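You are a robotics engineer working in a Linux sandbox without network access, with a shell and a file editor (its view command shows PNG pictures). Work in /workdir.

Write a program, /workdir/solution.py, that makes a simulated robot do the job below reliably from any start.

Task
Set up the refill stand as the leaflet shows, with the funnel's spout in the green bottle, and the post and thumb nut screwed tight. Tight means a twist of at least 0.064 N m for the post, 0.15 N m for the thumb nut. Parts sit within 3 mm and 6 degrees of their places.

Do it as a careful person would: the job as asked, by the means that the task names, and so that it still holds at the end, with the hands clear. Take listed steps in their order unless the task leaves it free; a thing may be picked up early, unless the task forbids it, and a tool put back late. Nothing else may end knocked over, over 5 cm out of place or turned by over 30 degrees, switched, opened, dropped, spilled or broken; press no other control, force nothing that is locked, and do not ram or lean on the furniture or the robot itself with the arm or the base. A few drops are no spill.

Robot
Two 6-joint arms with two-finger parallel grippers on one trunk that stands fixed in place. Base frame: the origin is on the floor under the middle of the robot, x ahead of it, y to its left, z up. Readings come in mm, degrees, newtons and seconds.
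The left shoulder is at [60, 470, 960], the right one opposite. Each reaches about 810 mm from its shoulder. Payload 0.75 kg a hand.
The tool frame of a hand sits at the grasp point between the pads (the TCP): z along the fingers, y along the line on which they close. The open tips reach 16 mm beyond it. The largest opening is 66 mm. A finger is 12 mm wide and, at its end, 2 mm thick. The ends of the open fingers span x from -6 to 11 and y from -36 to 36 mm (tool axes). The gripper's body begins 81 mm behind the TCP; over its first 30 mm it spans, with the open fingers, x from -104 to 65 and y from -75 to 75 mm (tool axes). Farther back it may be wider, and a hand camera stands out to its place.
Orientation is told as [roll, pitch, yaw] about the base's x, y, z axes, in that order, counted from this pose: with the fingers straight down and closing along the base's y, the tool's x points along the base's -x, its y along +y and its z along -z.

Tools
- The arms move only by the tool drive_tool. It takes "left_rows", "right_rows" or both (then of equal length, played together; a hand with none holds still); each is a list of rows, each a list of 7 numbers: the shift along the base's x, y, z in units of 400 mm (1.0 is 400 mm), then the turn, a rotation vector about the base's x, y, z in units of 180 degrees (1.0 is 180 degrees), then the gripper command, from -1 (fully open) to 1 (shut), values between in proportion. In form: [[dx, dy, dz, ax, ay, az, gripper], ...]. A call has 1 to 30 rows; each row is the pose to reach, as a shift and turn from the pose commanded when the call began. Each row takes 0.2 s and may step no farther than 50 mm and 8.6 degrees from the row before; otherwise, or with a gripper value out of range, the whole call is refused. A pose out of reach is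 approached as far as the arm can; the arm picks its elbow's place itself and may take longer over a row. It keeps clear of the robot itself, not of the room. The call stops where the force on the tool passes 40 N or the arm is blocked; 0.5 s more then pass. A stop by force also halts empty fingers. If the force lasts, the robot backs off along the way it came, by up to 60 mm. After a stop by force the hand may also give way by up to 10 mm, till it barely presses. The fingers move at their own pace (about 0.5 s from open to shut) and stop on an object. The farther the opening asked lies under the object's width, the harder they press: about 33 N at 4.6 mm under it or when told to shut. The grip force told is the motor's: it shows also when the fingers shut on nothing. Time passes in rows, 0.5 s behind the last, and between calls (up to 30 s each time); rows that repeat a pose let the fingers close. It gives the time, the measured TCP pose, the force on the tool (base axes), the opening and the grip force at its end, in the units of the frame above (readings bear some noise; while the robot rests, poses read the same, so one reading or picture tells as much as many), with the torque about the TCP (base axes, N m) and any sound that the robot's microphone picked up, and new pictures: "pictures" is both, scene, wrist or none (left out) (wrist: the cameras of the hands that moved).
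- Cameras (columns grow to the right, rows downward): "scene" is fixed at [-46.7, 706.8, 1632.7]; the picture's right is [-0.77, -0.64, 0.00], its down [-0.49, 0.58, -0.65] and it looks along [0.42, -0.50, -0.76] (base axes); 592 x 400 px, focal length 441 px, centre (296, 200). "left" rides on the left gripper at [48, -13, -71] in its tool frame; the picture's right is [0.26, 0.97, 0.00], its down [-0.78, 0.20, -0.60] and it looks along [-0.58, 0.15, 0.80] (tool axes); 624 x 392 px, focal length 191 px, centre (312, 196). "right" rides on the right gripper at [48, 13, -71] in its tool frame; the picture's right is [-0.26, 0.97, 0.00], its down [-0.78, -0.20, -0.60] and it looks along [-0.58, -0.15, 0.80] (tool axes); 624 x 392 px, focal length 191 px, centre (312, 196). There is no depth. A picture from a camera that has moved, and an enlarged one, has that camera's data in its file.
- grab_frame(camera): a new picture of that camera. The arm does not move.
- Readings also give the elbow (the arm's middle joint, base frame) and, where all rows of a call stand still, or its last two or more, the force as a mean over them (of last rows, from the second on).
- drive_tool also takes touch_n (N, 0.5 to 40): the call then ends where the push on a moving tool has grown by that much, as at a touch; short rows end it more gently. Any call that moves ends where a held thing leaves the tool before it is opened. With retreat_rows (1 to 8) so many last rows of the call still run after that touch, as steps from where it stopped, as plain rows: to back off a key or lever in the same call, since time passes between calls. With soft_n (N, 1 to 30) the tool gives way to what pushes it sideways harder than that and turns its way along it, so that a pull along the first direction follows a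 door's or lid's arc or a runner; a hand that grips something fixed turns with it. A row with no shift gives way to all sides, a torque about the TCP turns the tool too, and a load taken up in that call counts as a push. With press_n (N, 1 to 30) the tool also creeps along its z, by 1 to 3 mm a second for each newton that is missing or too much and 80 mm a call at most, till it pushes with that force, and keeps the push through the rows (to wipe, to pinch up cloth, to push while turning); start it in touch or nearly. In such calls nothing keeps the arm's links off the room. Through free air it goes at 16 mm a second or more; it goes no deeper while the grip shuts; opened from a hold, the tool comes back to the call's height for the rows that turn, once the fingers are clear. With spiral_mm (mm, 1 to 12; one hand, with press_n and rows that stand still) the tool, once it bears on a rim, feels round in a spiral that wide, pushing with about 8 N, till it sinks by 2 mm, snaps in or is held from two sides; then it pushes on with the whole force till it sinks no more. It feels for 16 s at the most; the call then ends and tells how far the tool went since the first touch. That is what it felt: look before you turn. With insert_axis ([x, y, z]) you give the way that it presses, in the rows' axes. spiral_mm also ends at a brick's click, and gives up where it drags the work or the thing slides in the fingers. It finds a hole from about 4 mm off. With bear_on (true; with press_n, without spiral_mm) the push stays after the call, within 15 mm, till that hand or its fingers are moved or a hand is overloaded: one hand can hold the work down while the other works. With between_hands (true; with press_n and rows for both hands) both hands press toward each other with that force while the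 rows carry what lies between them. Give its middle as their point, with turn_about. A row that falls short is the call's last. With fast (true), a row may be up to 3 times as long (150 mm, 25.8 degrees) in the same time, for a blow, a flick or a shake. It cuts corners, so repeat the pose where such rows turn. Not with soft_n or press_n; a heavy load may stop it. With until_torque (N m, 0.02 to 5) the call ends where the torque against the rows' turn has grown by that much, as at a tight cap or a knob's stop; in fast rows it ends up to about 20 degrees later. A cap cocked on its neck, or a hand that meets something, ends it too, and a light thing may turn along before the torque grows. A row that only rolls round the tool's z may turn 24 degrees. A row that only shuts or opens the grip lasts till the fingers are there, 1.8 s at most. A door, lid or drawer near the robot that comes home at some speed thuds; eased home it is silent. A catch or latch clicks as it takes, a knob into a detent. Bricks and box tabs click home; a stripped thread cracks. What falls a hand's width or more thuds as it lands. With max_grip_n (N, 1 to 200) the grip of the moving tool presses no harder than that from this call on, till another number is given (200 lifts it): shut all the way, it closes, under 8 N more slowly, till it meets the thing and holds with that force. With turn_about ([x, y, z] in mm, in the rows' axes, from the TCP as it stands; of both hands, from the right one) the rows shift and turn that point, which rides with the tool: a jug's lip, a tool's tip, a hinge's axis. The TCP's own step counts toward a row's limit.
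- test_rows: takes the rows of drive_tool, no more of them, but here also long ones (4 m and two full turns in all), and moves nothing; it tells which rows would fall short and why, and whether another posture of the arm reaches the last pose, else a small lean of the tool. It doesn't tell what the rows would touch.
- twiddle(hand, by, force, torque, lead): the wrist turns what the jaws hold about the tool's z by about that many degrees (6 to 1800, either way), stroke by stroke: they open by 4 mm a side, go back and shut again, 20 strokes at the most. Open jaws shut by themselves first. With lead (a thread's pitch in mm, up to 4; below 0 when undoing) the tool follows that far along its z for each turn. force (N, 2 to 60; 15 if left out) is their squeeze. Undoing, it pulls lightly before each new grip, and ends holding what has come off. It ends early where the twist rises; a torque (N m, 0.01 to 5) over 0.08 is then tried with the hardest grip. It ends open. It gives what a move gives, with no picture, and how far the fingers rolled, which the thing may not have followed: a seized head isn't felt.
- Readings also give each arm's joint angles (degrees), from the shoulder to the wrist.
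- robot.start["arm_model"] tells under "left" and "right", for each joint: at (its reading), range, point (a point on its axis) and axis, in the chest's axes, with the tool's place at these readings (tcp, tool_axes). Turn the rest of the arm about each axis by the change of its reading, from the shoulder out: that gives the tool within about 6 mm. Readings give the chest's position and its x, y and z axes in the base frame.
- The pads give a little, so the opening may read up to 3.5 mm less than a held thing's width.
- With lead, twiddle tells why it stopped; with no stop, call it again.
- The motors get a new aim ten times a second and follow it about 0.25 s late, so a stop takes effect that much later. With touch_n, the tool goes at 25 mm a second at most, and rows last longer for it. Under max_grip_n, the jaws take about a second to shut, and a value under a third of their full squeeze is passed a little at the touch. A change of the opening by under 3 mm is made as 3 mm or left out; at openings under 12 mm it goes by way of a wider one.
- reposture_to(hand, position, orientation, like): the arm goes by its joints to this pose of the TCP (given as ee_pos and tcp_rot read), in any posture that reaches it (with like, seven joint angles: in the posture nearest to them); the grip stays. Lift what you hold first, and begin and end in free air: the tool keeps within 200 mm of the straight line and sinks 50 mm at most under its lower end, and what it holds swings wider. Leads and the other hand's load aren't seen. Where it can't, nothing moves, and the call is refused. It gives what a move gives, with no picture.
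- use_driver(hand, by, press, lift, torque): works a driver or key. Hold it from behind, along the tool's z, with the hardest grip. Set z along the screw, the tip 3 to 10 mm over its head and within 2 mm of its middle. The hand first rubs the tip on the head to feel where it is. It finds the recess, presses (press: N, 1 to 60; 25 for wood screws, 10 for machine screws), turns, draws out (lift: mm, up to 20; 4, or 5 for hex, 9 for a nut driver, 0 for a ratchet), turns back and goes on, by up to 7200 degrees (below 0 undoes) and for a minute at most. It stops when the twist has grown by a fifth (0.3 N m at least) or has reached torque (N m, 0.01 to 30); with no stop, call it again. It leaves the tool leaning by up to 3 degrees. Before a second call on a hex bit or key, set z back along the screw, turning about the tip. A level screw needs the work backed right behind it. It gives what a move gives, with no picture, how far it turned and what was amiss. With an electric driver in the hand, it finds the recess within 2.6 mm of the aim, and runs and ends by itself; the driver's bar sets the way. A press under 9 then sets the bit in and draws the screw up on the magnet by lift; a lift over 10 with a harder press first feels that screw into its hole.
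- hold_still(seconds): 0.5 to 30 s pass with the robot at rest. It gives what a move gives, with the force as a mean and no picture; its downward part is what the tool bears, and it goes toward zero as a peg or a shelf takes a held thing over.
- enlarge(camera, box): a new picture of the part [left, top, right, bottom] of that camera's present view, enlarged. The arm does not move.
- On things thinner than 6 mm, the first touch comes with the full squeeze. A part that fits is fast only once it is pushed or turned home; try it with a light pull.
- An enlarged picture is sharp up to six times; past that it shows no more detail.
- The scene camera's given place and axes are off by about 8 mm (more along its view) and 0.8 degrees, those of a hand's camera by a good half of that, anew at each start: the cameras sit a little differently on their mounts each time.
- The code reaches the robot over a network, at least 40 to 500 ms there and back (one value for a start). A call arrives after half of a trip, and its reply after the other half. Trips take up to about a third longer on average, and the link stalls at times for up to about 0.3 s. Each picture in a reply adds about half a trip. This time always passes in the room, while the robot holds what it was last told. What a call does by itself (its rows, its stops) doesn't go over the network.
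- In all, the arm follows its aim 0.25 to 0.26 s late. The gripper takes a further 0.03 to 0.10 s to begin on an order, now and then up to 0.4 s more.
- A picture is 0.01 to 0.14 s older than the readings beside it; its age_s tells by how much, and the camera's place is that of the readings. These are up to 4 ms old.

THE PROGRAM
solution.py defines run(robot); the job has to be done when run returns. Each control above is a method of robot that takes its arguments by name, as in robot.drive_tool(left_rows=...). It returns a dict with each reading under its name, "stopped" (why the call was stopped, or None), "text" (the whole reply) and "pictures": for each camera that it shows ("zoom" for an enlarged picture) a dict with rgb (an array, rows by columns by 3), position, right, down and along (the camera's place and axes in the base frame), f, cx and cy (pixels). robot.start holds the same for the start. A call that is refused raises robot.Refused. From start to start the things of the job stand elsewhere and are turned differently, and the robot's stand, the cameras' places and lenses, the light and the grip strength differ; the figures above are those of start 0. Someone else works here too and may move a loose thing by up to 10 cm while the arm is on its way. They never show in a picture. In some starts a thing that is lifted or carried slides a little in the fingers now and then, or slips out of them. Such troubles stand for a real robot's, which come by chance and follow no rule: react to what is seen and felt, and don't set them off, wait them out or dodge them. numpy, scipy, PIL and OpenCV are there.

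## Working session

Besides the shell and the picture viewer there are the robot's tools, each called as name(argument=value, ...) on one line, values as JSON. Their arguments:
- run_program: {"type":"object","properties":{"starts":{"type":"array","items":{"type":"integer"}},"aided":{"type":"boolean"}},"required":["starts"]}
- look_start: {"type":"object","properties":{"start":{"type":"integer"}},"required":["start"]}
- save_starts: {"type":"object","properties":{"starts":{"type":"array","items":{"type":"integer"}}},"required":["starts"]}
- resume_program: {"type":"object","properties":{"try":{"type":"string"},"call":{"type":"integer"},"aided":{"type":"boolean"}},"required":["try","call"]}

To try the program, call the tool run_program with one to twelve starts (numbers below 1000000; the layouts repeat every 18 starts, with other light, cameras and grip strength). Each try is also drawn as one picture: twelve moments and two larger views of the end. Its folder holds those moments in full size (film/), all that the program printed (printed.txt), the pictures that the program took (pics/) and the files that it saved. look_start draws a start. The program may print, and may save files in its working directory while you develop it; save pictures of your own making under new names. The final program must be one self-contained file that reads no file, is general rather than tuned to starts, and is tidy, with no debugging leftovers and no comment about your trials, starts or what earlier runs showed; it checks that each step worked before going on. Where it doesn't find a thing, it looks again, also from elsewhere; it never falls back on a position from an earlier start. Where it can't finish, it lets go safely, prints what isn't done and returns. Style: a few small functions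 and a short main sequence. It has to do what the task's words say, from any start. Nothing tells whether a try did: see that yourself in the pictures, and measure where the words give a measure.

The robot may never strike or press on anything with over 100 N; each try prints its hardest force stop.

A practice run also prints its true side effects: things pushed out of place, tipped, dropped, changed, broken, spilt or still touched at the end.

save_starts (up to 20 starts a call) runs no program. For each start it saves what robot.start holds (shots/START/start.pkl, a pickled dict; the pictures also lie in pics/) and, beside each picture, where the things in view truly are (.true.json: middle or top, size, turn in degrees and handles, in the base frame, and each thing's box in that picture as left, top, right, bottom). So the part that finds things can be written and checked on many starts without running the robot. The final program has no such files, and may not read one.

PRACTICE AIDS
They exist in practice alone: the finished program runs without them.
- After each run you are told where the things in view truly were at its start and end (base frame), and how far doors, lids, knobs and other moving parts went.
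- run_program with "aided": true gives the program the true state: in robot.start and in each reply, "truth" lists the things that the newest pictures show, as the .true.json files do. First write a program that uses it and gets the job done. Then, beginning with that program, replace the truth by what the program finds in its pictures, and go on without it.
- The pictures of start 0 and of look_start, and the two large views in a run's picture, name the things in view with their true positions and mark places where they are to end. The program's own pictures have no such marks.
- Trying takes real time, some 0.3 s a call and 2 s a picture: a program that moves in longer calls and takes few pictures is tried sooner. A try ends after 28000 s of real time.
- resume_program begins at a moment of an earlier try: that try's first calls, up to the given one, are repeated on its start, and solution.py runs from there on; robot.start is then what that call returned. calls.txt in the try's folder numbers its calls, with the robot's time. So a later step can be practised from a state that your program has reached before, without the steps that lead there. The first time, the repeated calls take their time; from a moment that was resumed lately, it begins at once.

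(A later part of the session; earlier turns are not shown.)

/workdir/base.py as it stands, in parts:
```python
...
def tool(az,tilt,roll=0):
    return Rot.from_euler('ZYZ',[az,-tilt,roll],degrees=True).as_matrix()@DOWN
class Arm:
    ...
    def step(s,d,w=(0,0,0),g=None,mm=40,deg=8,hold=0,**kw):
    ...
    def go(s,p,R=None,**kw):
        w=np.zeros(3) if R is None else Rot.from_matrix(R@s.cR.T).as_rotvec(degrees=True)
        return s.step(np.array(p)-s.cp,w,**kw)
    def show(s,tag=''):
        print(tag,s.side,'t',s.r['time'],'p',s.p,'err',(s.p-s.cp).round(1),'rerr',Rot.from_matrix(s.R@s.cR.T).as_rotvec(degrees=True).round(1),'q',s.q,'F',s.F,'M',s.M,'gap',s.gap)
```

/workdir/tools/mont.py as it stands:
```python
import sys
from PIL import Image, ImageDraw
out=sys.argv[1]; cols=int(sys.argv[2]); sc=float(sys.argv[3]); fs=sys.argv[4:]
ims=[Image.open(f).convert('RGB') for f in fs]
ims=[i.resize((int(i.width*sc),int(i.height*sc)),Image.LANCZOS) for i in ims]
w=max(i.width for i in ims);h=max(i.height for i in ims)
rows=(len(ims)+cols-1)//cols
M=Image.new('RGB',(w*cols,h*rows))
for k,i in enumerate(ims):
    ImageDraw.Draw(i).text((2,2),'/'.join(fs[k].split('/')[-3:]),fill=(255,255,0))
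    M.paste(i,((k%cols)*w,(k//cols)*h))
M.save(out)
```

```bash
cd /workdir; cat runs/003*/printed.txt | tr -s ' '| cut -c1-200; ls runs/003*/pics
```

```text
 right t 1.3 p [ 260.6 -199.3 1090.1] err [ 0.6 0.7 -2.9] rerr [-0.3 0.4 -0.1] q [53.4 -3.2 0. 88. 0.1 96.4 53.3] F [2.7 2.6 0.6] M [-0.04 -0.01 0.01] gap 65.9
 right t 3.6 p [ 395.8 -104.9 899.3] err [-4.2 -4.9 -0.7] rerr [ 0.1 1. -0.2] q [47. 32.1 0. 74.1 0.9 74.4 2. ] F [-2.6 -2.7 0. ] M [-0.09 0.03 -0.01] gap 65.9
time: 3.6
left_ee_pos: [340.5, 697.4, 968.6]
left_tcp_rot: [-0.9, 1.4, 0.2]
left_force: [-0.4, -0.5, 0.1]
left_moment: [0.01, -0.02, 0.03]
left_finger_gap: 65.9
left_grasp_force: 0.2
left_joint angles: [-39.0, 3.9, 0.0, 103.0, -0.2, 74.8, -38.8]
left_elbow: [122.1, 519.9, 1255.0]
right_ee_pos: [395.8, -104.9, 899.3]
right_tcp_rot: [0.8, 0.6, 44.8]
right_force: [-2.6, -2.7, 0.0]
right_moment: [-0.09, 0.03, -0.01]
right_finger_gap: 65.9
right_grasp_force: 0.0
right_joint angles: [47.0, 32.1, 0.0, 74.1, 0.9, 74.4, 2.0]
right_elbow: [202.9, -316.2, 1183.0]
right joints allow a turn about the tool's z of: [170.0, -170.0]
chest position: [-0.0, 0.0, 960.0]
chest axes: [[1.0, 0.0, 0.0], [0.0, 1.0, 0.0], [0.0, 0.0, 1.0]]
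real 2.0739240646362305
real 2.560497522354126
+x right t 5.0 p [ 396.8 -104. 899.4] err [-4.2 -4. -0.6] rerr [ 0.3 0.8 -0.2] q [47. 32.3 0. 73.8 0.9 74.4 2. ] F [-2.9 -2.7 -0.7] M [-0.05 -0.01 -0.01] gap 65.9
+x right t 6.0 p [ 398.5 -103.3 899.4] err [-3.5 -3.3 -0.6] rerr [ 0.4 0.8 -0.2] q [46.9 32.5 0. 73.4 0.9 74.4 1.9] F [-3.5 -1.5 -1.1] M [ 0.03 -0.06 -0.01] gap 65.9
+x right t 6.9 p [ 399.8 -103.2 899.3] err [-3.2 -3.2 -0.7] rerr [ 0.4 0.7 -0.2] q [46.9 32.6 0. 73.1 0.9 74.5 1.8] F [-1.7 -3.1 -1.1] M [ 0.01 -0.12 -0.01] gap 65.9
+x right t 7.9 p [ 401. -103.1 899.2] err [-3. -3.1 -0.8] rerr [ 0.4 0.7 -0.3] q [46.8 32.8 0. 72.8 0.9 74.6 1.7] F [-3.1 -3.5 -0.8] M [ 0.04 -0.07 -0.02] gap 65.9
+x right t 8.9 p [ 402.2 -102.6 899.3] err [-2.8 -2.6 -0.7] rerr [ 0.5 0.8 -0.3] q [46.7 33. 0. 72.4 0.9 74.8 1.7] F [-2.8 -2.5 0.1] M [ 0.06 -0.11 0.01] gap 65.9
+x right t 9.8 p [ 402.5 -102.7 899.3] err [-3.5 -2.7 -0.7] rerr [ 0.5 0.8 -0.3] q [46.7 33.1 0. 72.3 0.9 74.8 1.7] F [-3. -3.7 -0.5] M [ 0.07 -0.12 0. ] gap 65.9
+x right t 10.8 p [ 403.7 -102.3 899.3] err [-3.3 -2.3 -0.7] rerr [ 0.5 0.8 -0.3] q [46.6 33.3 0. 72. 0.9 75. 1.6] F [-3.4 -3.7 0.1] M [ 0.02 -0.11 -0.02] gap 65.9
+x right t 11.8 p [ 404.9 -102. 898.8] err [-3.1 -2. -1.2] rerr [ 0.4 0.8 -0.3] q [46.5 33.5 0. 71.6 0.9 75.1 1.5] F [-4.1 -3.4 -0.6] M [ 0.08 -0.08 -0.02] gap 65.9
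+x right t 12.8 p [ 405.2 -102.5 899. ] err [-3.8 -2.5 -1. ] rerr [ 0.4 0.8 -0.3] q [46.4 33.6 0. 71.6 0.9 75.2 1.5] F [-3.2 -3.4 -0.7] M [ 0.05 -0.13 0.01] gap 65.9
+x right t 13.8 p [ 406.4 -102.4 899.5] err [-3.6 -2.4 -0.5] rerr [ 0.5 0.8 -0.3] q [46.4 33.7 0. 71.2 0.9 75.3 1.4] F [-2.8 -2.4 0.1] M [ 0.08 -0.05 0. ] gap 65.9
+x right t 14.9 p [ 407.8 -102.3 899.4] err [-3.2 -2.3 -0.6] rerr [ 0.5 0.8 -0.3] q [46.2 33.9 0. 70.9 0.9 75.4 1.3] F [-2.3 -2.6 0.2] M [ 0.05 -0.05 -0.01] gap 65.9
+x right t 15.9 p [ 408.3 -102.5 899.3] err [-3.7 -2.5 -0.7] rerr [ 0.5 0.8 -0.3] q [46.2 34. 0. 70.8 0.9 75.4 1.2] F [-3.8 -3.1 -0.8] M [ 0.08 -0.07 -0.02] gap 65.9
-x right t 16.9 p [ 408.3 -102.4 899.3] err [-2.7 -2.4 -0.7] rerr [ 0.5 0.8 -0.3] q [46.2 34. 0. 70.8 0.9 75.4 1.2] F [-1.7 -1.3 -0.3] M [ 0.05 -0.03 0.02] gap 65.9
-x right t 17.8 p [ 408.4 -102.3 899. ] err [-1.6 -2.3 -1. ] rerr [ 0.5 0.8 -0.3] q [46.2 34. 0. 70.8 0.9 75.4 1.2] F [-2. -2.9 -0.4] M [ 0.06 -0.11 0.01] gap 65.9
-x right t 18.8 p [ 408.3 -102.3 899. ] err [-0.7 -2.3 -1. ] rerr [ 0.5 0.8 -0.3] q [46.2 34. 0. 70.8 0.9 75.4 1.2] F [-0.6 -0.3 0.6] M [ 0.02 -0.02 0.02] gap 65.9
-x right t 19.9 p [ 407.7 -102.8 898.3] err [-0.3 -2.8 -1.7] rerr [ 0.4 0.9 -0.3] q [46.2 34. 0. 71. 0.9 75.4 1.2] F [1.1 0.6 0.6] M [-0.05 0.03 0.03] gap 65.9
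-x right t 20.9 p [ 406.3 -102.4 897.9] err [-0.7 -2.4 -2.1] rerr [ 0.3 1. -0.1] q [46.4 34. 0. 71.1 0.9 75.4 1.2] F [1.4 0.9 0.6] M [ 0.03 0.02 -0.03] gap 65.9
-x right t 21.9 p [ 405.1 -102.9 896.5] err [-0.9 -2.9 -3.5] rerr [ 0.1 1.1 -0. ] q [46.4 34. 0. 71.3 0.9 75.4 1.2] F [2.6 1.7 0.2] M [-0.05 0.07 0.01] gap 65.9
-x right t 22.8 p [ 404.3 -103. 895.9] err [-0.7 -3. -4.1] rerr [-0. 1.1 -0. ] q [46.5 34. 0. 71.5 0.9 75.4 1.2] F [2.3 1.8 0.9] M [-0.07 0.12 -0.03] gap 65.9
-x right t 23.8 p [ 403.3 -103.1 894.9] err [-0.7 -3.1 -5.1] rerr [-0.1 1.3 0.1] q [46.6 34. 0. 71.7 0.9 75.3 1.2] F [2.4 2.2 0.9] M [-0.07 0.05 0.02] gap 65.9
-x right t 24.8 p [ 402.3 -103.4 893.7] err [-0.7 -3.4 -6.3] rerr [-0.2 1.3 0.1] q [46.6 34. 0. 72. 0.9 75.2 1.2] F [ 2.7 2.9 -0.3] M [-0.06 0.1 0. ] gap 65.9
-x right t 25.8 p [ 401.1 -103.9 892.1] err [-0.9 -3.9 -7.9] rerr [-0.4 1.5 0.1] q [46.7 33.9 0. 72.3 0.9 75.1 1.3] F [2.8 3. 0. ] M [-0.04 0.1 0.02] gap 65.9
-x right t 26.8 p [ 400.7 -103.7 892.1] err [-0.3 -3.7 -7.9] rerr [-0.4 1.5 0.1] q [46.7 33.9 0. 72.4 0.9 75.1 1.3] F [ 2.6 3.2 -0.2] M [0.02 0.08 0.03] gap 65.9
-x right t 27.7 p [ 399. -104.5 889.8] err [ -1. -4.5 -10.2] rerr [-0.6 1.7 0.1] q [46.8 33.9 0. 72.8 0.9 74.9 1.4] F [ 4.4 3.4 -0.5] M [-0.07 0.08 -0.02] gap 65.9
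+y right t 28.7 p [ 397.5 -103.3 890.2] err [-2.5 -4.3 -9.8] rerr [-0.6 1.7 0.2] q [47. 33.9 0. 72.9 0.9 74.9 1.6] F [ 2. 2.5 -1.3] M [-0.04 0.04 -0.01] gap 65.9
+y right t 29.7 p [ 397.3 -103. 890.4] err [-2.7 -5. -9.6] rerr [-0.5 1.6 0.1] q [47.1 33.8 0. 72.8 0.9 74.9 1.6] F [0.8 1.4 0. ] M [-0.03 0.06 0.03] gap 65.9
+y right t 30.6 p [ 396.8 -101.6 890.9] err [-3.2 -4.6 -9.1] rerr [-0.4 1.6 0.2] q [47.2 33.8 0. 72.7 0.9 74.9 1.8] F [-0.7 -1.7 -1. ] M [ 0. 0. -0.02] gap 65.9
+y right t 31.6 p [ 397.6 -100.6 892.4] err [-2.4 -4.6 -7.6] rerr [-0.3 1.4 0.2] q [47.3 33.8 0. 72.4 0.9 75. 1.8] F [-1.2 -2.4 -0.9] M [ 0.13 -0.08 0.02] gap 65.9
+y right t 32.6 p [ 397.5 -100.2 892.7] err [-2.5 -5.2 -7.3] rerr [-0.2 1.3 0.2] q [47.3 33.8 0. 72.4 0.9 75. 1.8] F [-0.9 -1.5 -1.1] M [ 0.07 -0.02 -0.01] gap 65.9
+y right t 33.6 p [398.3 -97.9 895.7] err [-1.7 -3.9 -4.3] rerr [0.1 1.1 0.2] q [47.4 33.8 0. 71.8 0.9 75.1 2. ] F [-2. -2.4 -1.6] M [ 0.11 -0.06 -0.01] gap 65.9
+y right t 34.6 p [398.5 -96.7 897.2] err [-1.5 -3.7 -2.8] rerr [0.1 1. 0.2] q [47.5 33.8 0. 71.5 0.9 75.3 2. ] F [-2.4 -3.4 -0.7] M [ 0.11 -0.06 -0.02] gap 65.9
+y right t 35.6 p [398.6 -96.6 897.4] err [-1.4 -4.6 -2.6] rerr [0.1 1. 0.2] q [47.5 33.8 0. 71.4 0.9 75.3 2. ] F [-2.4 -3.7 -1.3] M [ 0.1 -0.08 0.03] gap 65.9
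-y right t 36.5 p [398.3 -96.2 897.4] err [-1.7 -3.2 -2.6] rerr [0.1 1. 0.2] q [47.5 33.8 0. 71.4 0.9 75.3 2.1] F [-1.9 -1.7 -0.3] M [ 0.09 -0.05 -0.03] gap 65.9
-y right t 37.5 p [398.3 -96.2 897.4] err [-1.7 -2.2 -2.6] rerr [0.1 1. 0.2] q [47.5 33.8 0. 71.4 0.9 75.3 2.1] F [-0.4 -0.3 -0.9] M [ 0. -0.02 0. ] gap 65.9
-y right t 38.5 p [397.7 -96.8 896.9] err [-2.3 -1.8 -3.1] rerr [0.1 1.1 0.2] q [47.5 33.8 0. 71.5 0.9 75.3 2.1] F [1.8 1.4 1.2] M [-0.08 0.06 -0.05] gap 65.9
-y right t 39.5 p [397.2 -97.5 895.6] err [-2.8 -1.5 -4.4] rerr [-0.1 1.2 0.2] q [47.5 33.8 0. 71.8 0.8 75.3 2.1] F [2. 2.2 1.3] M [-0.07 0.11 -0.04] gap 65.9
-y right t 40.5 p [396.7 -98.9 893.9] err [-3.3 -1.9 -6.1] rerr [-0.2 1.3 0.2] q [47.5 33.8 0. 72.1 0.8 75.1 2. ] F [2.5 2.3 0.6] M [-0.05 0.08 0. ] gap 65.9
-y right t 41.4 p [ 396.9 -100. 893.1] err [-3.1 -2. -6.9] rerr [-0.3 1.4 0.2] q [47.4 33.8 0. 72.3 0.8 75.1 1.9] F [ 2.5 2.9 -0.2] M [-0.01 0.09 -0.02] gap 65.9
-y right t 42.4 p [ 396.9 -100.1 893.1] err [-3.1 -1.1 -6.9] rerr [-0.3 1.4 0.2] q [47.4 33.8 0. 72.4 0.8 75.1 1.9] F [3.1 2.3 0.9] M [-0.06 0.09 0.01] gap 65.9
-y right t 43.3 p [ 396.6 -101.4 891.2] err [-3.4 -1.4 -8.8] rerr [-0.4 1.6 0.2] q [47.3 33.8 0. 72.8 0.8 74.9 1.8] F [ 2.6 3.2 -0.3] M [-0.06 0.11 0.01] gap 65.9
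+z right t 44.3 p [ 396.6 -101.5 891.2] err [-3.4 -1.5 -9.8] rerr [-0.4 1.6 0.2] q [47.3 33.7 0. 72.8 0.8 74.8 1.8] F [ 1.8 2.6 -1.1] M [-0.03 0.04 -0.04] gap 65.9
+z right t 45.3 p [ 396.6 -101.6 891.3] err [ -3.4 -1.6 -10.7] rerr [-0.4 1.6 0.2] q [47.3 33.7 0. 72.8 0.8 74.8 1.8] F [ 2.3 2.3 -0.5] M [ 0.05 -0.05 -0.01] gap 65.9
+z right t 46.2 p [ 396.4 -101.8 891.5] err [ -3.6 -1.8 -11.5] rerr [-0.4 1.6 0.2] q [47.3 33.7 0. 72.8 0.8 75. 1.8] F [ 1.3 2.2 -2.5] M [ 0.05 -0.05 0.01] gap 65.9
+z right t 47.2 p [ 396.1 -102.2 891.8] err [ -3.9 -2.2 -12.2] rerr [-0.5 1.6 0.2] q [47.3 33.7 0. 72.8 0.8 75.1 1.8] F [ 1.5 0.7 -1.3] M [ 0.08 -0.05 0. ] gap 65.9
+z right t 48.2 p [ 395.9 -102.4 892.1] err [ -4.1 -2.4 -12.9] rerr [-0.6 1.7 0.2] q [47.3 33.7 0. 72.8 0.8 75.2 1.8] F [ 0.2 0. -1.5] M [ 0.1 -0.05 0.01] gap 65.9
+z right t 49.2 p [ 395.6 -102.6 892.4] err [ -4.4 -2.6 -13.6] rerr [-0.7 1.7 0.2] q [47.2 33.6 0. 72.7 0.8 75.4 1.8] F [ 0.2 0.2 -1.6] M [ 0.07 -0.06 -0.01] gap 65.9
+z right t 50.1 p [ 395.4 -102.9 892.8] err [ -4.6 -2.9 -14.2] rerr [-0.8 1.8 0.2] q [47.2 33.6 0. 72.7 0.8 75.5 1.8] F [ 0.2 1.4 -2.1] M [ 0.1 -0.08 0.01] gap 65.9
+z right t 51.1 p [ 395.8 -102.8 893.9] err [ -4.2 -2.8 -14.1] rerr [-0.8 1.8 0.2] q [47.2 33.6 0. 72.5 0.8 75.7 1.8] F [ 0.7 0.9 -1.4] M [ 0.08 -0.08 -0.03] gap 65.9
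-z right t 52.1 p [ 395.9 -102.7 894.3] err [ -4.1 -2.7 -12.7] rerr [-0.7 1.7 0.2] q [47.2 33.6 0. 72.5 0.8 75.7 1.8] F [ 0.2 0.9 -1.6] M [ 0.09 -0.08 0.04] gap 65.9
-z right t 53.0 p [ 396. -102.5 894.7] err [ -4. -2.5 -11.3] rerr [-0.7 1.7 0.2] q [47.2 33.5 0. 72.5 0.8 75.7 1.8] F [ 0.8 2. -1.2] M [-0.03 0.05 0. ] gap 65.9
-z right t 54.0 p [ 396.1 -102.5 894.9] err [ -3.9 -2.5 -10.1] rerr [-0.6 1.6 0.2] q [47.2 33.5 0. 72.5 0.8 75.7 1.8] F [ 2.4 2.3 -0.9] M [-0.07 0.09 -0.02] gap 65.9
-z right t 55.0 p [ 396.4 -102.3 895.1] err [-3.6 -2.3 -8.9] rerr [-0.6 1.6 0.2] q [47.2 33.5 0. 72.5 0.8 75.6 1.8] F [ 2.4 1.4 -0.9] M [-0.05 0.11 0. ] gap 65.9
-z right t 56.0 p [ 396.7 -101.9 894.9] err [-3.3 -1.9 -8.1] rerr [-0.4 1.5 0.2] q [47.2 33.5 0. 72.6 0.8 75.3 1.8] F [ 2.2 3.6 -0.3] M [-0.04 0.06 0.02] gap 65.9
-z right t 57.0 p [ 397. -101.8 895. ] err [-3. -1.8 -7. ] rerr [-0.3 1.4 0.2] q [47.2 33.4 0. 72.6 0.8 75.3 1.8] F [2.4 3.2 0.4] M [-0.1 0.06 0. ] gap 65.9
-z right t 58.0 p [ 397.2 -101.6 895. ] err [-2.8 -1.6 -6. ] rerr [-0.2 1.3 0.2] q [47.2 33.4 0. 72.6 0.8 75.2 1.8] F [ 2.1 2.5 -0.9] M [-0.09 0.05 0.04] gap 65.9
-z right t 58.9 p [ 396.8 -102.2 894. ] err [-3.2 -2.2 -6. ] rerr [-0.3 1.4 0.2] q [47.2 33.4 0. 72.9 0.8 74.9 1.8] F [ 2.8 2.3 -0.1] M [-0.03 0.07 -0.02] gap 65.9
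real 34.46396517753601
 left t 62.1 p [ 300.1 301.8 1051.7] err [0.1 1.8 1.7] rerr [ 0.1 -0. 0.1] q [ 15.3 -34.5 0. 133.6 38.6 52.4 -61. ] F [ 2.5 -0.3 -0.3] M [ 0.05 0.06 -0.05] gap 65.9
 left t 64.1 p [329.1 135.6 948. ] err [-0.9 5.6 -2. ] rerr [0.2 0.4 0.9] q [ 37.6 5.8 0. 141.2 137.2 47.9 -157.1] F [-1.9 2. 0.8] M [ 0.08 0.02 -0.02] gap 65.9
real 38.762763023376465
000_left.json
000_left.png
000_right.json
000_right.png
000_scene.json
000_scene.png
003_right.json
003_right.png
073_left.json
073_left.png
074_zoom.json
074_zoom.png
075_scene.json
075_scene.png
```

```bash
cd /workdir/runs/003_start0/pics; python3 ../../../tools/mont.py /workdir/v/a.png 2 1.3 003_right.png 073_left.png 074_zoom.png 075_scene.png; cat 074_zoom.json
```

```text
{"position": [289.1, 206.7, 921.9], "right": [0.8775, 0.4077, -0.2525], "down": [0.0647, 0.4211, 0.9046], "along": [0.4753, -0.8102, 0.3432], "f": 374.0, "cx": 312.0, "cy": 188.2, "age_s": 0.03}
```

View /workdir/v/a.png

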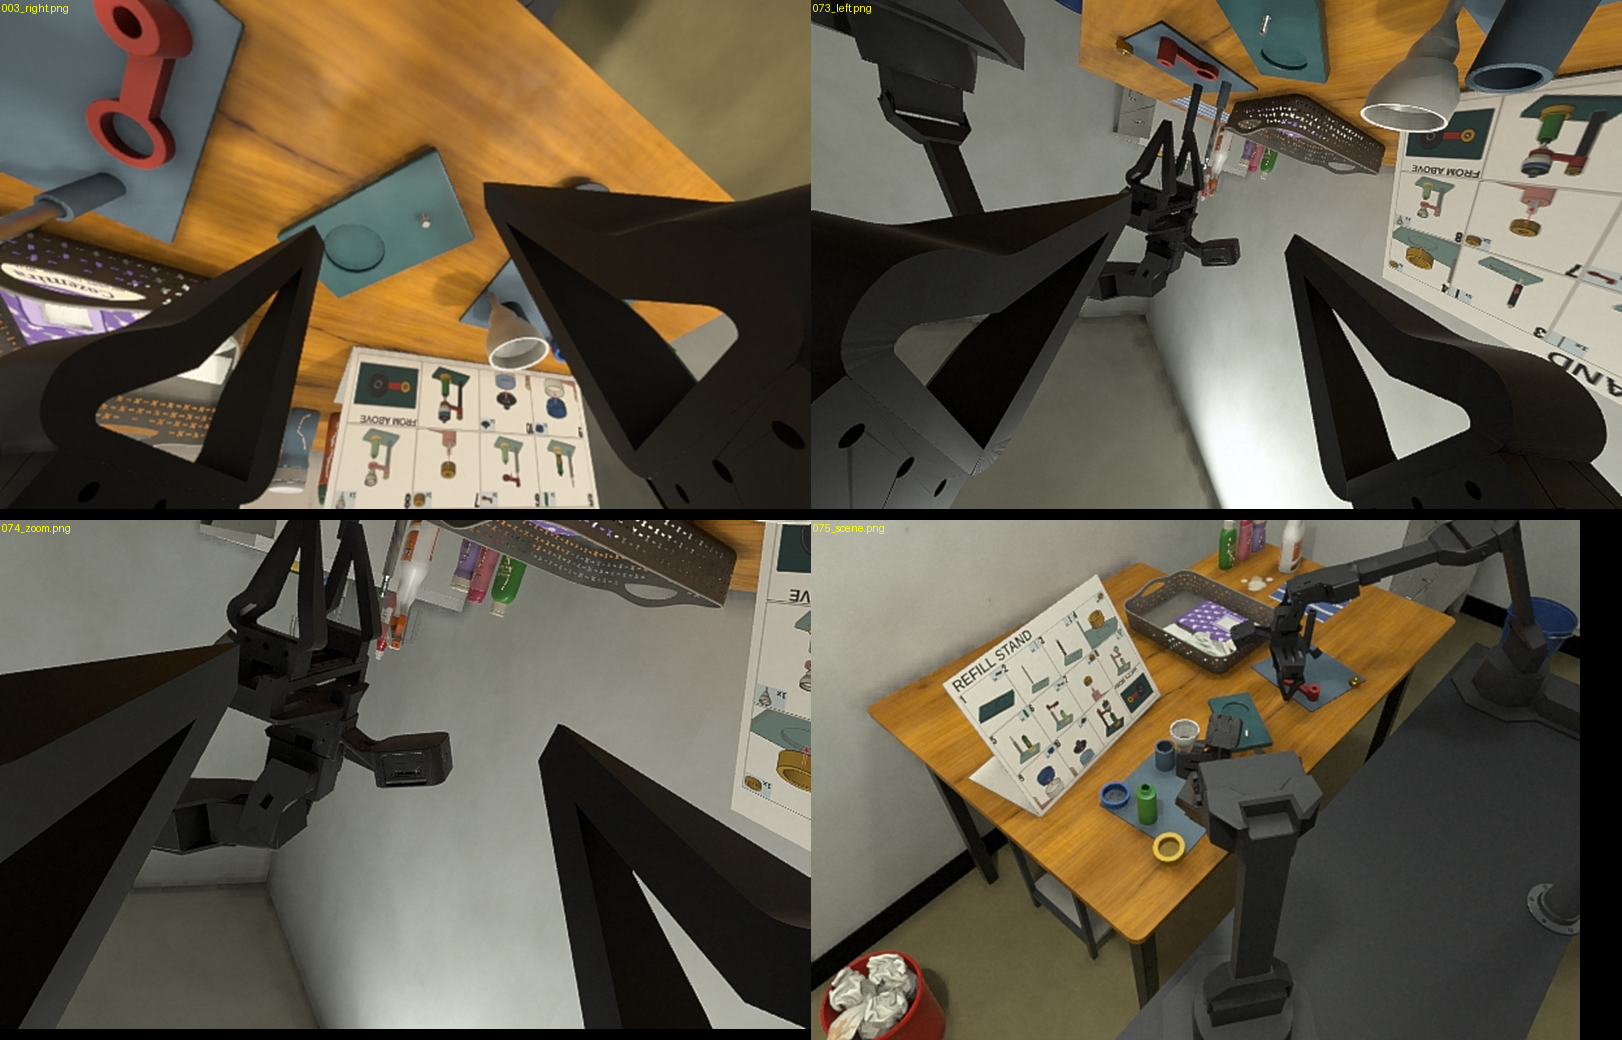

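```bash
cd /workdir; cat > exp.py <<'E'
def zoom_at(robot,cam,P,half):
    pic=robot.grab_frame(camera=cam)['pictures'][cam]
    out=[]
    for p,h in zip(P,half):
        d=np.array(p)-pic['position'];z=d@pic['along']
        u=pic['cx']+pic['f']*(d@pic['right'])/z;v=pic['cy']+pic['f']*(d@pic['down'])/z
        hh=max(33,pic['f']*h/z)
        H,W=pic['rgb'].shape[:2]
        b=[max(0,u-hh*W/H),max(0,v-hh),min(W,u+hh*W/H),min(H,v+hh)]
        try: robot.enlarge(camera=cam,box=[int(x) for x in b])
        except Exception as e: print(e)
def run(robot):
    R=Arm(robot,'right');L=Arm(robot,'left')
    T={t['name']:np.array(t['centre']) for t in robot.start['truth']}
    L.go([200,400,1100],tool(0,0))
    R.go([200,-400,1100],tool(0,0))
    n=['stand foot','funnel','strainer','funnel lid','bottle cup','refill bottle','ring arm','thumb nut','post','spacer sleeve']
    zoom_at(robot,'scene',[T[k] for k in n],[60,40,30,30,30,50,40,30,85,60])
    f=T['stand foot'];yaw=np.radians([t['yaw'] for t in robot.start['truth'] if t['name']=='stand foot'][0])
    e=np.array([np.cos(yaw),np.sin(yaw),0])
    rec=f+35*e
    R.go([300,-200,1050],tool(45,0))
    R.go([rec[0],rec[1],900],tool(45,15));R.show()
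    zoom_at(robot,'right',[f],[100])
    R.go([rec[0],rec[1],830],tool(45,15),g=1);R.show()
    zoom_at(robot,'right',[f],[100])
    R.step([0,0,-70],touch_n=8);R.show();print(R.r['text'][:300])
    zoom_at(robot,'scene',[f],[80])
    R.step([0,0,1]);R.show()
    for i in range(6):
        R.step([-15,15,0],mm=8);R.show()
    zoom_at(robot,'scene',[f],[120])
    R.step([0,0,100]);R.show()
E
cat base.py exp.py > solution.py
```

```text
(no output)
```

run_program(starts=[1], aided=true)

```text
start 1: the program ran to its end; ended at 24 s after 33 calls; force stops 0; side effects: none; picture: runs/004_start1/film.png
truly, at the start (base frame, mm): stand foot middle [484.0, -81.0, 765.0], turned 158.0 degrees; spacer sleeve middle [516.0, -389.0, 815.0], turned -99.0 degrees; ring arm middle [444.0, -339.0, 771.0], turned -93.0 degrees; bottle cup middle [371.0, 215.0, 768.0], turned -91.0 degrees; refill bottle middle [480.0, 250.0, 802.0], turned 12.0 degrees; funnel middle [546.0, 91.0, 792.0], turned 68.0 degrees; strainer middle [540.0, 174.0, 766.0], turned 171.0 degrees; funnel lid middle [433.0, 155.0, 770.0], turned -91.0 degrees; post middle [532.0, -290.0, 839.0], turned -99.0 degrees; thumb nut middle [378.0, -223.0, 763.0], turned -72.0 degrees; funnel board middle [437.0, 155.0, 781.0], turned -91.0 degrees; post board middle [461.0, -324.0, 775.0], turned -99.0 degrees; refill stand leaflet middle [729.0, 151.0, 883.0], turned -96.0 degrees
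truly, at the end (base frame, mm): stand foot middle [429.0, -107.0, 765.0], turned 163.0 degrees; spacer sleeve middle [516.0, -389.0, 815.0], turned -99.0 degrees; ring arm middle [444.0, -339.0, 771.0], turned -93.0 degrees; bottle cup middle [371.0, 215.0, 768.0], turned -91.0 degrees; refill bottle middle [480.0, 250.0, 802.0], turned 12.0 degrees; funnel middle [546.0, 91.0, 792.0], turned 68.0 degrees; strainer middle [540.0, 174.0, 766.0], turned 171.0 degrees; funnel lid middle [433.0, 155.0, 770.0], turned -91.0 degrees; post middle [532.0, -290.0, 839.0], turned -99.0 degrees; thumb nut middle [378.0, -223.0, 763.0], turned -72.0 degrees; funnel board middle [437.0, 155.0, 781.0], turned -91.0 degrees; post board middle [461.0, -324.0, 775.0], turned -99.0 degrees; refill stand leaflet middle [729.0, 151.0, 883.0], turned -96.0 degrees; crumpled wet wipe middle [694.0, -226.0, 762.0], its own corners [[628.0, -187.0, 778.0], [660.0, -263.0, 753.0], [730.0, -280.0, 770.0], [719.0, -183.0, 753.0]], 54% lying open
 right t 9.3 p [445.7 -69.7 897.2] err [-5.8 -1.8 -2.8] rerr [-0.3  1.   0.3] q [45.9 34.5  0.  71.5  0.4 59.9  0.5] F [-2.8 -3.8 -0.3] M [-0.04  0.05 -0.02] gap 66.0
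 right t 11.1 p [449.6 -67.9 832.2] err [-1.9 -0.   2.2] rerr [0.7 0.5 0.4] q [45.6 39.6  0.  75.7  1.  49.7 -0.3] F [1.6 0.3 1.1] M [-0.1   0.04 -0.03] gap 0.0
STOP stopped in row 2 (right hand): the force on the tool changed by as much as was asked; the commanded pose now lies on the row's line, as far along as the tool got
 right t 14.2 p [450.5 -67.1 784.7] err [-1.   0.8 24.7] rerr [0.8 0.4 0.4] q [45.6 44.2  0.  77.1  1.2 43.4 -0.5] F [ 0.1 -0.3  0.2] M [ 0.06 -0.01 -0.03] gap 0.0
time: 14.2
left_ee_pos: [202.1, 398.8, 1106.8]
left_tcp_rot: [-0.7, -0.2, 0.0]
left_force: [0.2, -0.4, 0.8]
left_moment: [0.04, 0.05, 0.03]
left_finger_gap: 66.0
left_grasp_force: 0.0
left_joint angles: [25.9, -37.2, 0.0, 113.4, 0.6, 103.4, 25.9]
left_elbow: [-61.0, 528.0, 1234.8]
right_ee_pos: [450
 right t 15.2 p [450.4 -67.3 784.7] err [-1.1  0.6 23.7] rerr [0.8 0.4 0.4] q [45.6 44.2  0.  77.1  1.2 43.5 -0.5] F [0.5 1.8 0.7] M [ 0.07 -0.02 -0.04] gap 0.0
 right t 16.4 p [436.8 -55.3 784.8] err [ 0.3 -2.4 23.8] rerr [0.4 0.4 0.5] q [47.8 44.2  0.  77.   0.  43.8  2.4] F [-1.7 -0.1 -0.2] M [-0.01 -0.07  0.02] gap 0.0
 right t 17.6 p [418.6 -39.6 785. ] err [-2.9 -1.7 24. ] rerr [0.5 0.5 0.5] q [50.4 44.3  0.  76.9 -0.8 43.9  5.4] F [-1.9 -2.7 -0.4] M [ 0.06 -0.04 -0.03] gap 0.0
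 right t 18.8 p [405.3 -24.3 788.4] err [-1.2 -1.4 27.4] rerr [0.7 0.3 0.5] q [52.7 44.4  0.  75.9 -1.7 44.4  8.3] F [-2.3 -3.8  0. ] M [ 0.04 -0.06  0.  ] gap 0.0
 right t 19.9 p [390.5  -9.  788.2] err [-1.  -1.1 27.2] rerr [0.7 0.3 0.5] q [55.  45.1  0.  74.7 -2.6 45.1 11.1] F [-2.3 -2.9  0.8] M [ 0.06 -0.01  0.01] gap 0.0
 right t 21.2 p [375.5   5.5 788.6] err [-1.  -1.6 27.6] rerr [0.6 0.2 0.5] q [57.3 45.7  0.  73.4 -3.5 45.9 14. ] F [-2.7 -4.5  0.5] M [ 0.07 -0.06  0.  ] gap 0.0
 right t 22.5 p [361.2  21.1 788.5] err [-0.3 -1.  27.5] rerr [0.6 0.2 0.5] q [59.5 46.8  0.  71.1 -4.2 47.1 16.6] F [-2.6 -3.6  0.7] M [0.06 0.   0.04] gap 0.0
 right t 23.9 p [360.9  19.4 870.5] err [-0.6 -2.7  9.5] rerr [-0.8  0.9  0.2] q [59.5 40.6  0.  65.8 -3.8 60.4 15.8] F [-0.1  0.2 -2.4] M [ 0.02 -0.06 -0.01] gap 0.0
```

```bash
cd /workdir/runs/004_start1/pics; ls *.png | tr '\n' ' '; Z=($(ls *zoom.png)); python3 ../../../tools/mont.py /workdir/v/a.png 3 1.0 ${Z[@]:0:9};  python3 ../../../tools/mont.py /workdir/v/b.png 3 1.0 ${Z[@]:9:9}
```

```text
000_left.png 000_right.png 000_scene.png 003_scene.png 004_zoom.png 005_zoom.png 006_zoom.png 007_zoom.png 008_zoom.png 009_zoom.png 010_zoom.png 011_zoom.png 012_zoom.png 013_zoom.png 016_right.png 017_zoom.png 020_right.png 021_zoom.png 023_scene.png 024_zoom.png 033_scene.png 034_zoom.png 
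```

View /workdir/v/a.png

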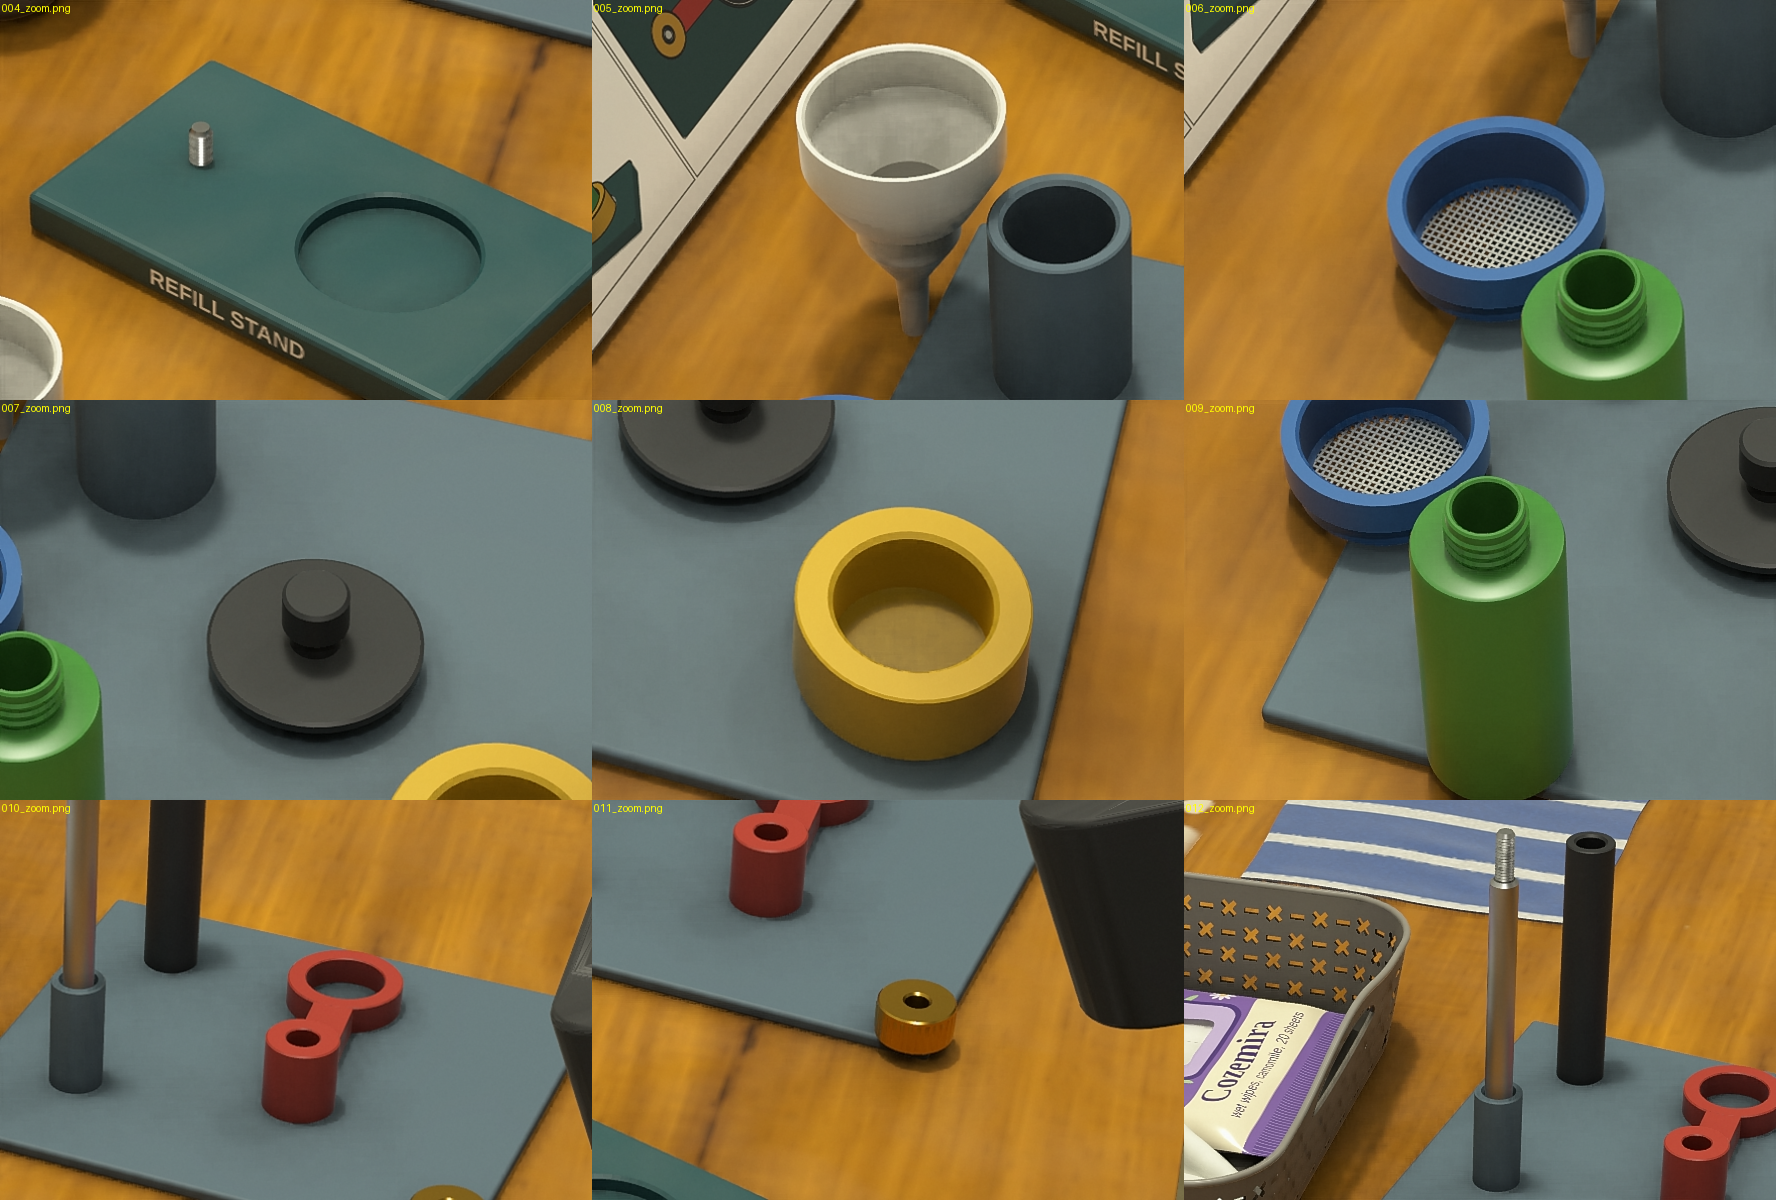

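View /workdir/v/b.png

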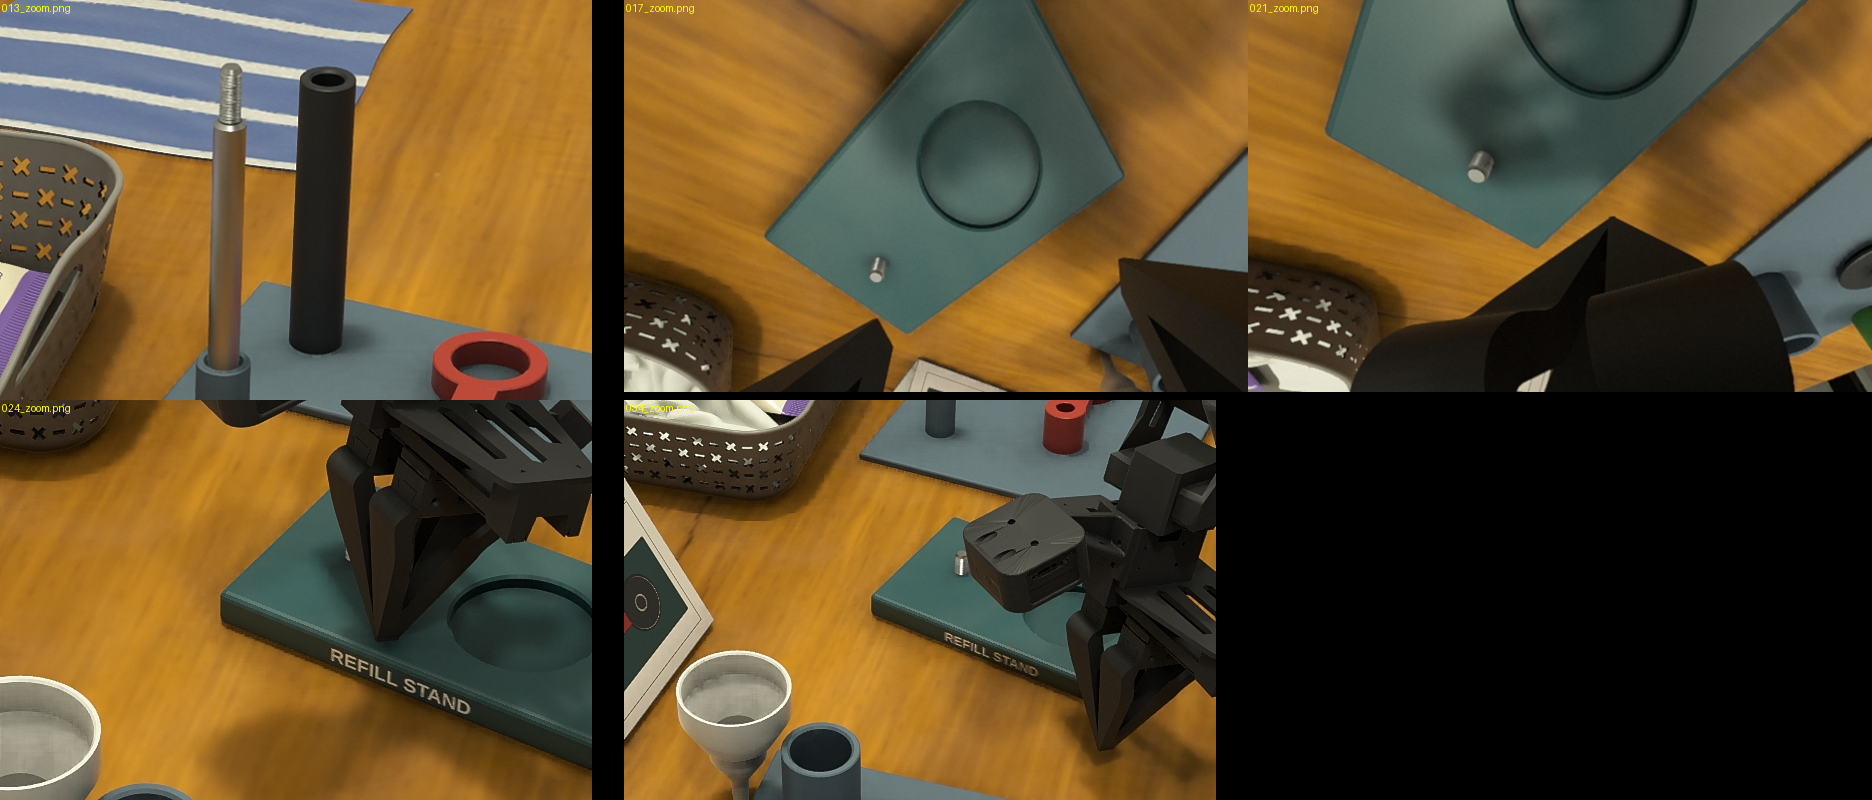

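```bash
cd /workdir
cat > kin.py <<'E'
import numpy as np
from scipy.spatial.transform import Rotation as Rot

UP = np.array([0., 0., 1.])
DOWN = np.diag([-1., 1., -1.])
SHOULDER = {'left': np.array([60., 470., 960.]), 'right': np.array([60., -470., 960.])}
MIRROR = {'left': np.array([-1, 1, 1, -1, 1, -1]), 'right': np.ones(6)}
UPPER, BEND, FORE, HAND = 305.85, 11.23, 300., 199.8
Q_MIN = np.array([-175, -104, 2, -175, -105, -175.])
Q_MAX = np.array([175, 70, 178, 175, 126, 175.])

def turn(vector):
    return Rot.from_rotvec(vector, degrees=True).as_matrix()

def rz(a):
    c, s = np.cos(np.radians(a)), np.sin(np.radians(a))
    return np.array([[c, -s, 0], [s, c, 0], [0, 0, 1]])

def ry(a):
    c, s = np.cos(np.radians(a)), np.sin(np.radians(a))
    return np.array([[c, 0, s], [0, 1, 0], [-s, 0, c]])

def pose(p=(0, 0, 0), R=np.eye(3)):
    T = np.eye(4)
    T[:3, :3], T[:3, 3] = R, p
    return T

def inv(T):
    return pose(-T[:3, :3].T @ T[:3, 3], T[:3, :3].T)

def apply(T, points):
    return np.asarray(points) @ T[:3, :3].T + T[:3, 3]

def nudge(T, d):
    return pose(T[:3, 3] + d[:3], turn(d[3:]) @ T[:3, :3])

def between(A, B):
    return np.r_[B[:3, 3] - A[:3, 3], Rot.from_matrix(B[:3, :3] @ A[:3, :3].T).as_rotvec(degrees=True)]

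def aim(azimuth, tilt, roll=0):
    return rz(azimuth) @ ry(180 - tilt) @ rz(roll)

def links(side, q):
    base = rz(q[0])
    elbow = SHOULDER[side] + base @ ry(q[1] + BEND)[:, 2] * UPPER
    fore = base @ ry(q[1] + q[2])
    wrist = elbow + fore[:, 2] * FORE
    R = fore @ rz(q[3]) @ ry(q[4]) @ rz(q[5])
    return elbow, wrist, pose(wrist + R[:, 2] * HAND, R)

def forward(side, q):
    return links(side, q)[2]

def inverse(side, T, near=None):
    w = T[:3, 3] - T[:3, 2] * HAND - SHOULDER[side]
    reach = np.linalg.norm(w)
    c = (reach ** 2 - UPPER ** 2 - FORE ** 2) / (2 * UPPER * FORE)
    if abs(c) > 1:
        return None
    bend = np.arccos(c)
    lean = np.arctan2(np.hypot(w[0], w[1]), w[2]) - np.arctan2(FORE * np.sin(bend), UPPER + FORE * c)
    q0, q1, q2 = np.degrees([np.arctan2(w[1], w[0]), lean, bend]) + [0, -BEND, BEND]
    M = (rz(q0) @ ry(q1 + q2)).T @ T[:3, :3]
    wrist = np.degrees([np.arctan2(M[1, 2], M[0, 2]), np.arccos(np.clip(M[2, 2], -1, 1)), np.arctan2(M[2, 1], -M[2, 0])])
    if near is not None:
        flipped = (wrist * [1, -1, 1] + [360, 180, 360]) % 360 - 180
        if abs(flipped[0] - near[3]) < abs(wrist[0] - near[3]):
            wrist = flipped
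    return np.r_[q0, q1, q2, wrist]
E
cat > base.py <<'E'
import time, pickle
def read_pose(r, side):
    return pose(r[side+'_ee_pos'], Rot.from_euler('xyz', r[side+'_tcp_rot'], degrees=True).as_matrix() @ DOWN)
LOG=[]
class Arm:
    def __init__(s,robot,side):
        s.robot=robot;s.side=side;s.g=-1;s.take(robot.start)
        s.C=s.T.copy()
    def take(s,r):
        s.r=r;s.T=read_pose(r,s.side);s.qr=np.delete(np.array(r[s.side+'_joint angles']),2)*MIRROR[s.side]
        s.q=inverse(s.side,s.T,s.qr)
        s.F=np.array(r[s.side+'_force']);s.M=np.array(r[s.side+'_moment']);s.gap=r[s.side+'_finger_gap']
    def play(s,Ts,g=None,**kw):
        if g is not None: s.g=g
        for i in range(0,len(Ts),30):
            rows=[list(between(s.C,T)/[400,400,400,180,180,180])+[s.g] for T in Ts[i:i+30]]
            r=s.robot.drive_tool(**{s.side+'_rows':rows},**kw);s.take(r);s.C=Ts[i:i+30][-1]
            if r['stopped']: print('STOP',r['stopped']);break
        return r
    def line(s,T,mm=40,deg=8,hold=0,**kw):
        d=between(s.C,T);n=max(1,int(np.ceil(max(np.linalg.norm(d[:3])/mm,np.linalg.norm(d[3:])/deg))))
        return s.play([nudge(s.C,d*(i+1)/n) for i in range(n)]+[T]*hold,**kw)
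    def step(s,d,w=(0,0,0),**kw): return s.line(nudge(s.C,np.r_[d,w]),**kw)
    def joint(s,T,hold=1,**kw):
        q0=inverse(s.side,s.C,s.qr);q1=inverse(s.side,T)
        n=1
        while True:
            Ts=[forward(s.side,q0+(q1-q0)*i/n) for i in range(n+1)]
            D=np.array([between(a,b) for a,b in zip(Ts,Ts[1:])])
            if np.linalg.norm(D[:,:3],axis=1).max()<45 and np.linalg.norm(D[:,3:],axis=1).max()<8 and np.abs(q1-q0).max()/n<10: break
            n+=1
        return s.play(Ts[1:]+[T]*hold,**kw)
    def show(s,tag=''):
        print(tag,s.side,'t',s.r['time'],'p',s.T[:3,3],'err',between(s.C,s.T).round(1),'q',s.qr,'F',s.F,'M',s.M,'gap',s.gap)
    def snap(s,tag,zooms=(),cam=None):
        cam=cam or s.side
        r=s.robot.grab_frame(camera=cam);pic=r['pictures'][cam];pics=[pic]
        H,W=pic['rgb'].shape[:2]
        for p,h in zooms:
            d=np.array(p)-pic['position'];z=d@pic['along']
            if z<10: continue
            u=pic['cx']+pic['f']*(d@pic['right'])/z;v=pic['cy']+pic['f']*(d@pic['down'])/z
            if not(0<u<W and 0<v<H): continue
            hh=max(33,pic['f']*h/z)
            b=[max(0,u-hh*W/H),max(0,v-hh),min(W,u+hh*W/H),min(H,v+hh)]
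            pics.append(s.robot.enlarge(camera=cam,box=[int(x) for x in b])['pictures']['zoom'])
        LOG.append(dict(tag=tag,cam=cam,side=s.side,pics=pics,truth=r.get('truth'),r={k:v for k,v in s.r.items() if k not in('pictures','text','truth')},C=s.C.copy()))
        return r
def dump(): pickle.dump(LOG,open('log.pkl','wb'))
E
cat > exp.py <<'E'
def run(robot):
    R=Arm(robot,'right');L=Arm(robot,'left')
    rng=np.random.default_rng(1)
    park={'left':pose([200,450,1100],aim(0,0)),'right':pose([200,-450,1100],aim(0,0))}
    for A in (L,R): A.step([0,0,60]);A.joint(park[A.side])
    T={t['name']:np.array(t['centre']) for t in R.snap('scene',cam='scene')['truth']}
    R.snap('scene',[(T[k],110) for k in('stand foot','post board','funnel board')],cam='scene')
    for A in (R,L):
        sg=1 if A.side=='left' else -1
        n=0
        while n<30:
            p=np.array([rng.uniform(280,480),sg*rng.uniform(-60,330),rng.uniform(990,1060)])
            az=np.degrees(np.arctan2(p[1]-470*sg,p[0]-60))
            P=pose(p,aim(az+rng.uniform(-70,70),rng.choice([0,0,15,30]),rng.uniform(-110,110)))
            q=inverse(A.side,P)
            if q is None or (q<Q_MIN+15).any() or (q>Q_MAX-10).any() or q[2]<35 or q[4]<25: continue
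            n+=1
            A.joint(P);A.snap('pose')
            if n%6==0:
                for d in ([0,0,12],[0,0,-12],[12,12,0],[-12,-12,0]):
                    A.step(d,hold=1);A.snap('step')
        A.joint(pose([330,sg*40,990],aim(-sg*50,0)))
        for g in (-1,-.5,0,.5,1):
            A.step([0,0,0],g=g,hold=3);A.snap('fingers',[(A.T[:3,3],30)])
        A.step([0,0,0],g=-1)
        A.joint(park[A.side])
    dump()
E
cat kin.py base.py exp.py > solution.py; python3 - <<'E'
from kin import *
import pickle
exec(open('base.py').read())
for s in (0,1,5):
  st=pickle.load(open(f'shots/{s}/start.pkl','rb'))
  for side in('left','right'):
    q=np.array(st['arm_model'][side]['at']);q=np.delete(q,2)*MIRROR[side]
    print(between(forward(side,q),read_pose(st,side)).round(2),(inverse(side,read_pose(st,side))-q).round(2))
E
```

```text
[ 0.25 -0.12 -0.05  0.01 -0.02  0.08] [-0.03  0.01 -0.   -0.01 -0.03 -0.12]
[-0.08  0.15  0.03  0.02 -0.03 -0.07] [ 0.02 -0.01  0.   -0.01 -0.03  0.09]
[ 0.14  0.16  0.11  0.   -0.06  0.05] [ 0.   -0.04  0.04  0.05 -0.03 -0.05]
[ 0.02 -0.1   0.07 -0.03 -0.05 -0.07] [ 0.01 -0.02  0.01 -0.05 -0.01  0.08]
[-0.07 -0.03  0.2  -0.04 -0.01  0.01] [-0.   -0.04  0.03 -0.01 -0.03 -0.01]
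[ 0.01  0.03 -0.02  0.04 -0.07 -0.01] [-0.01 -0.05  0.05  0.03 -0.09 -0.01]
```

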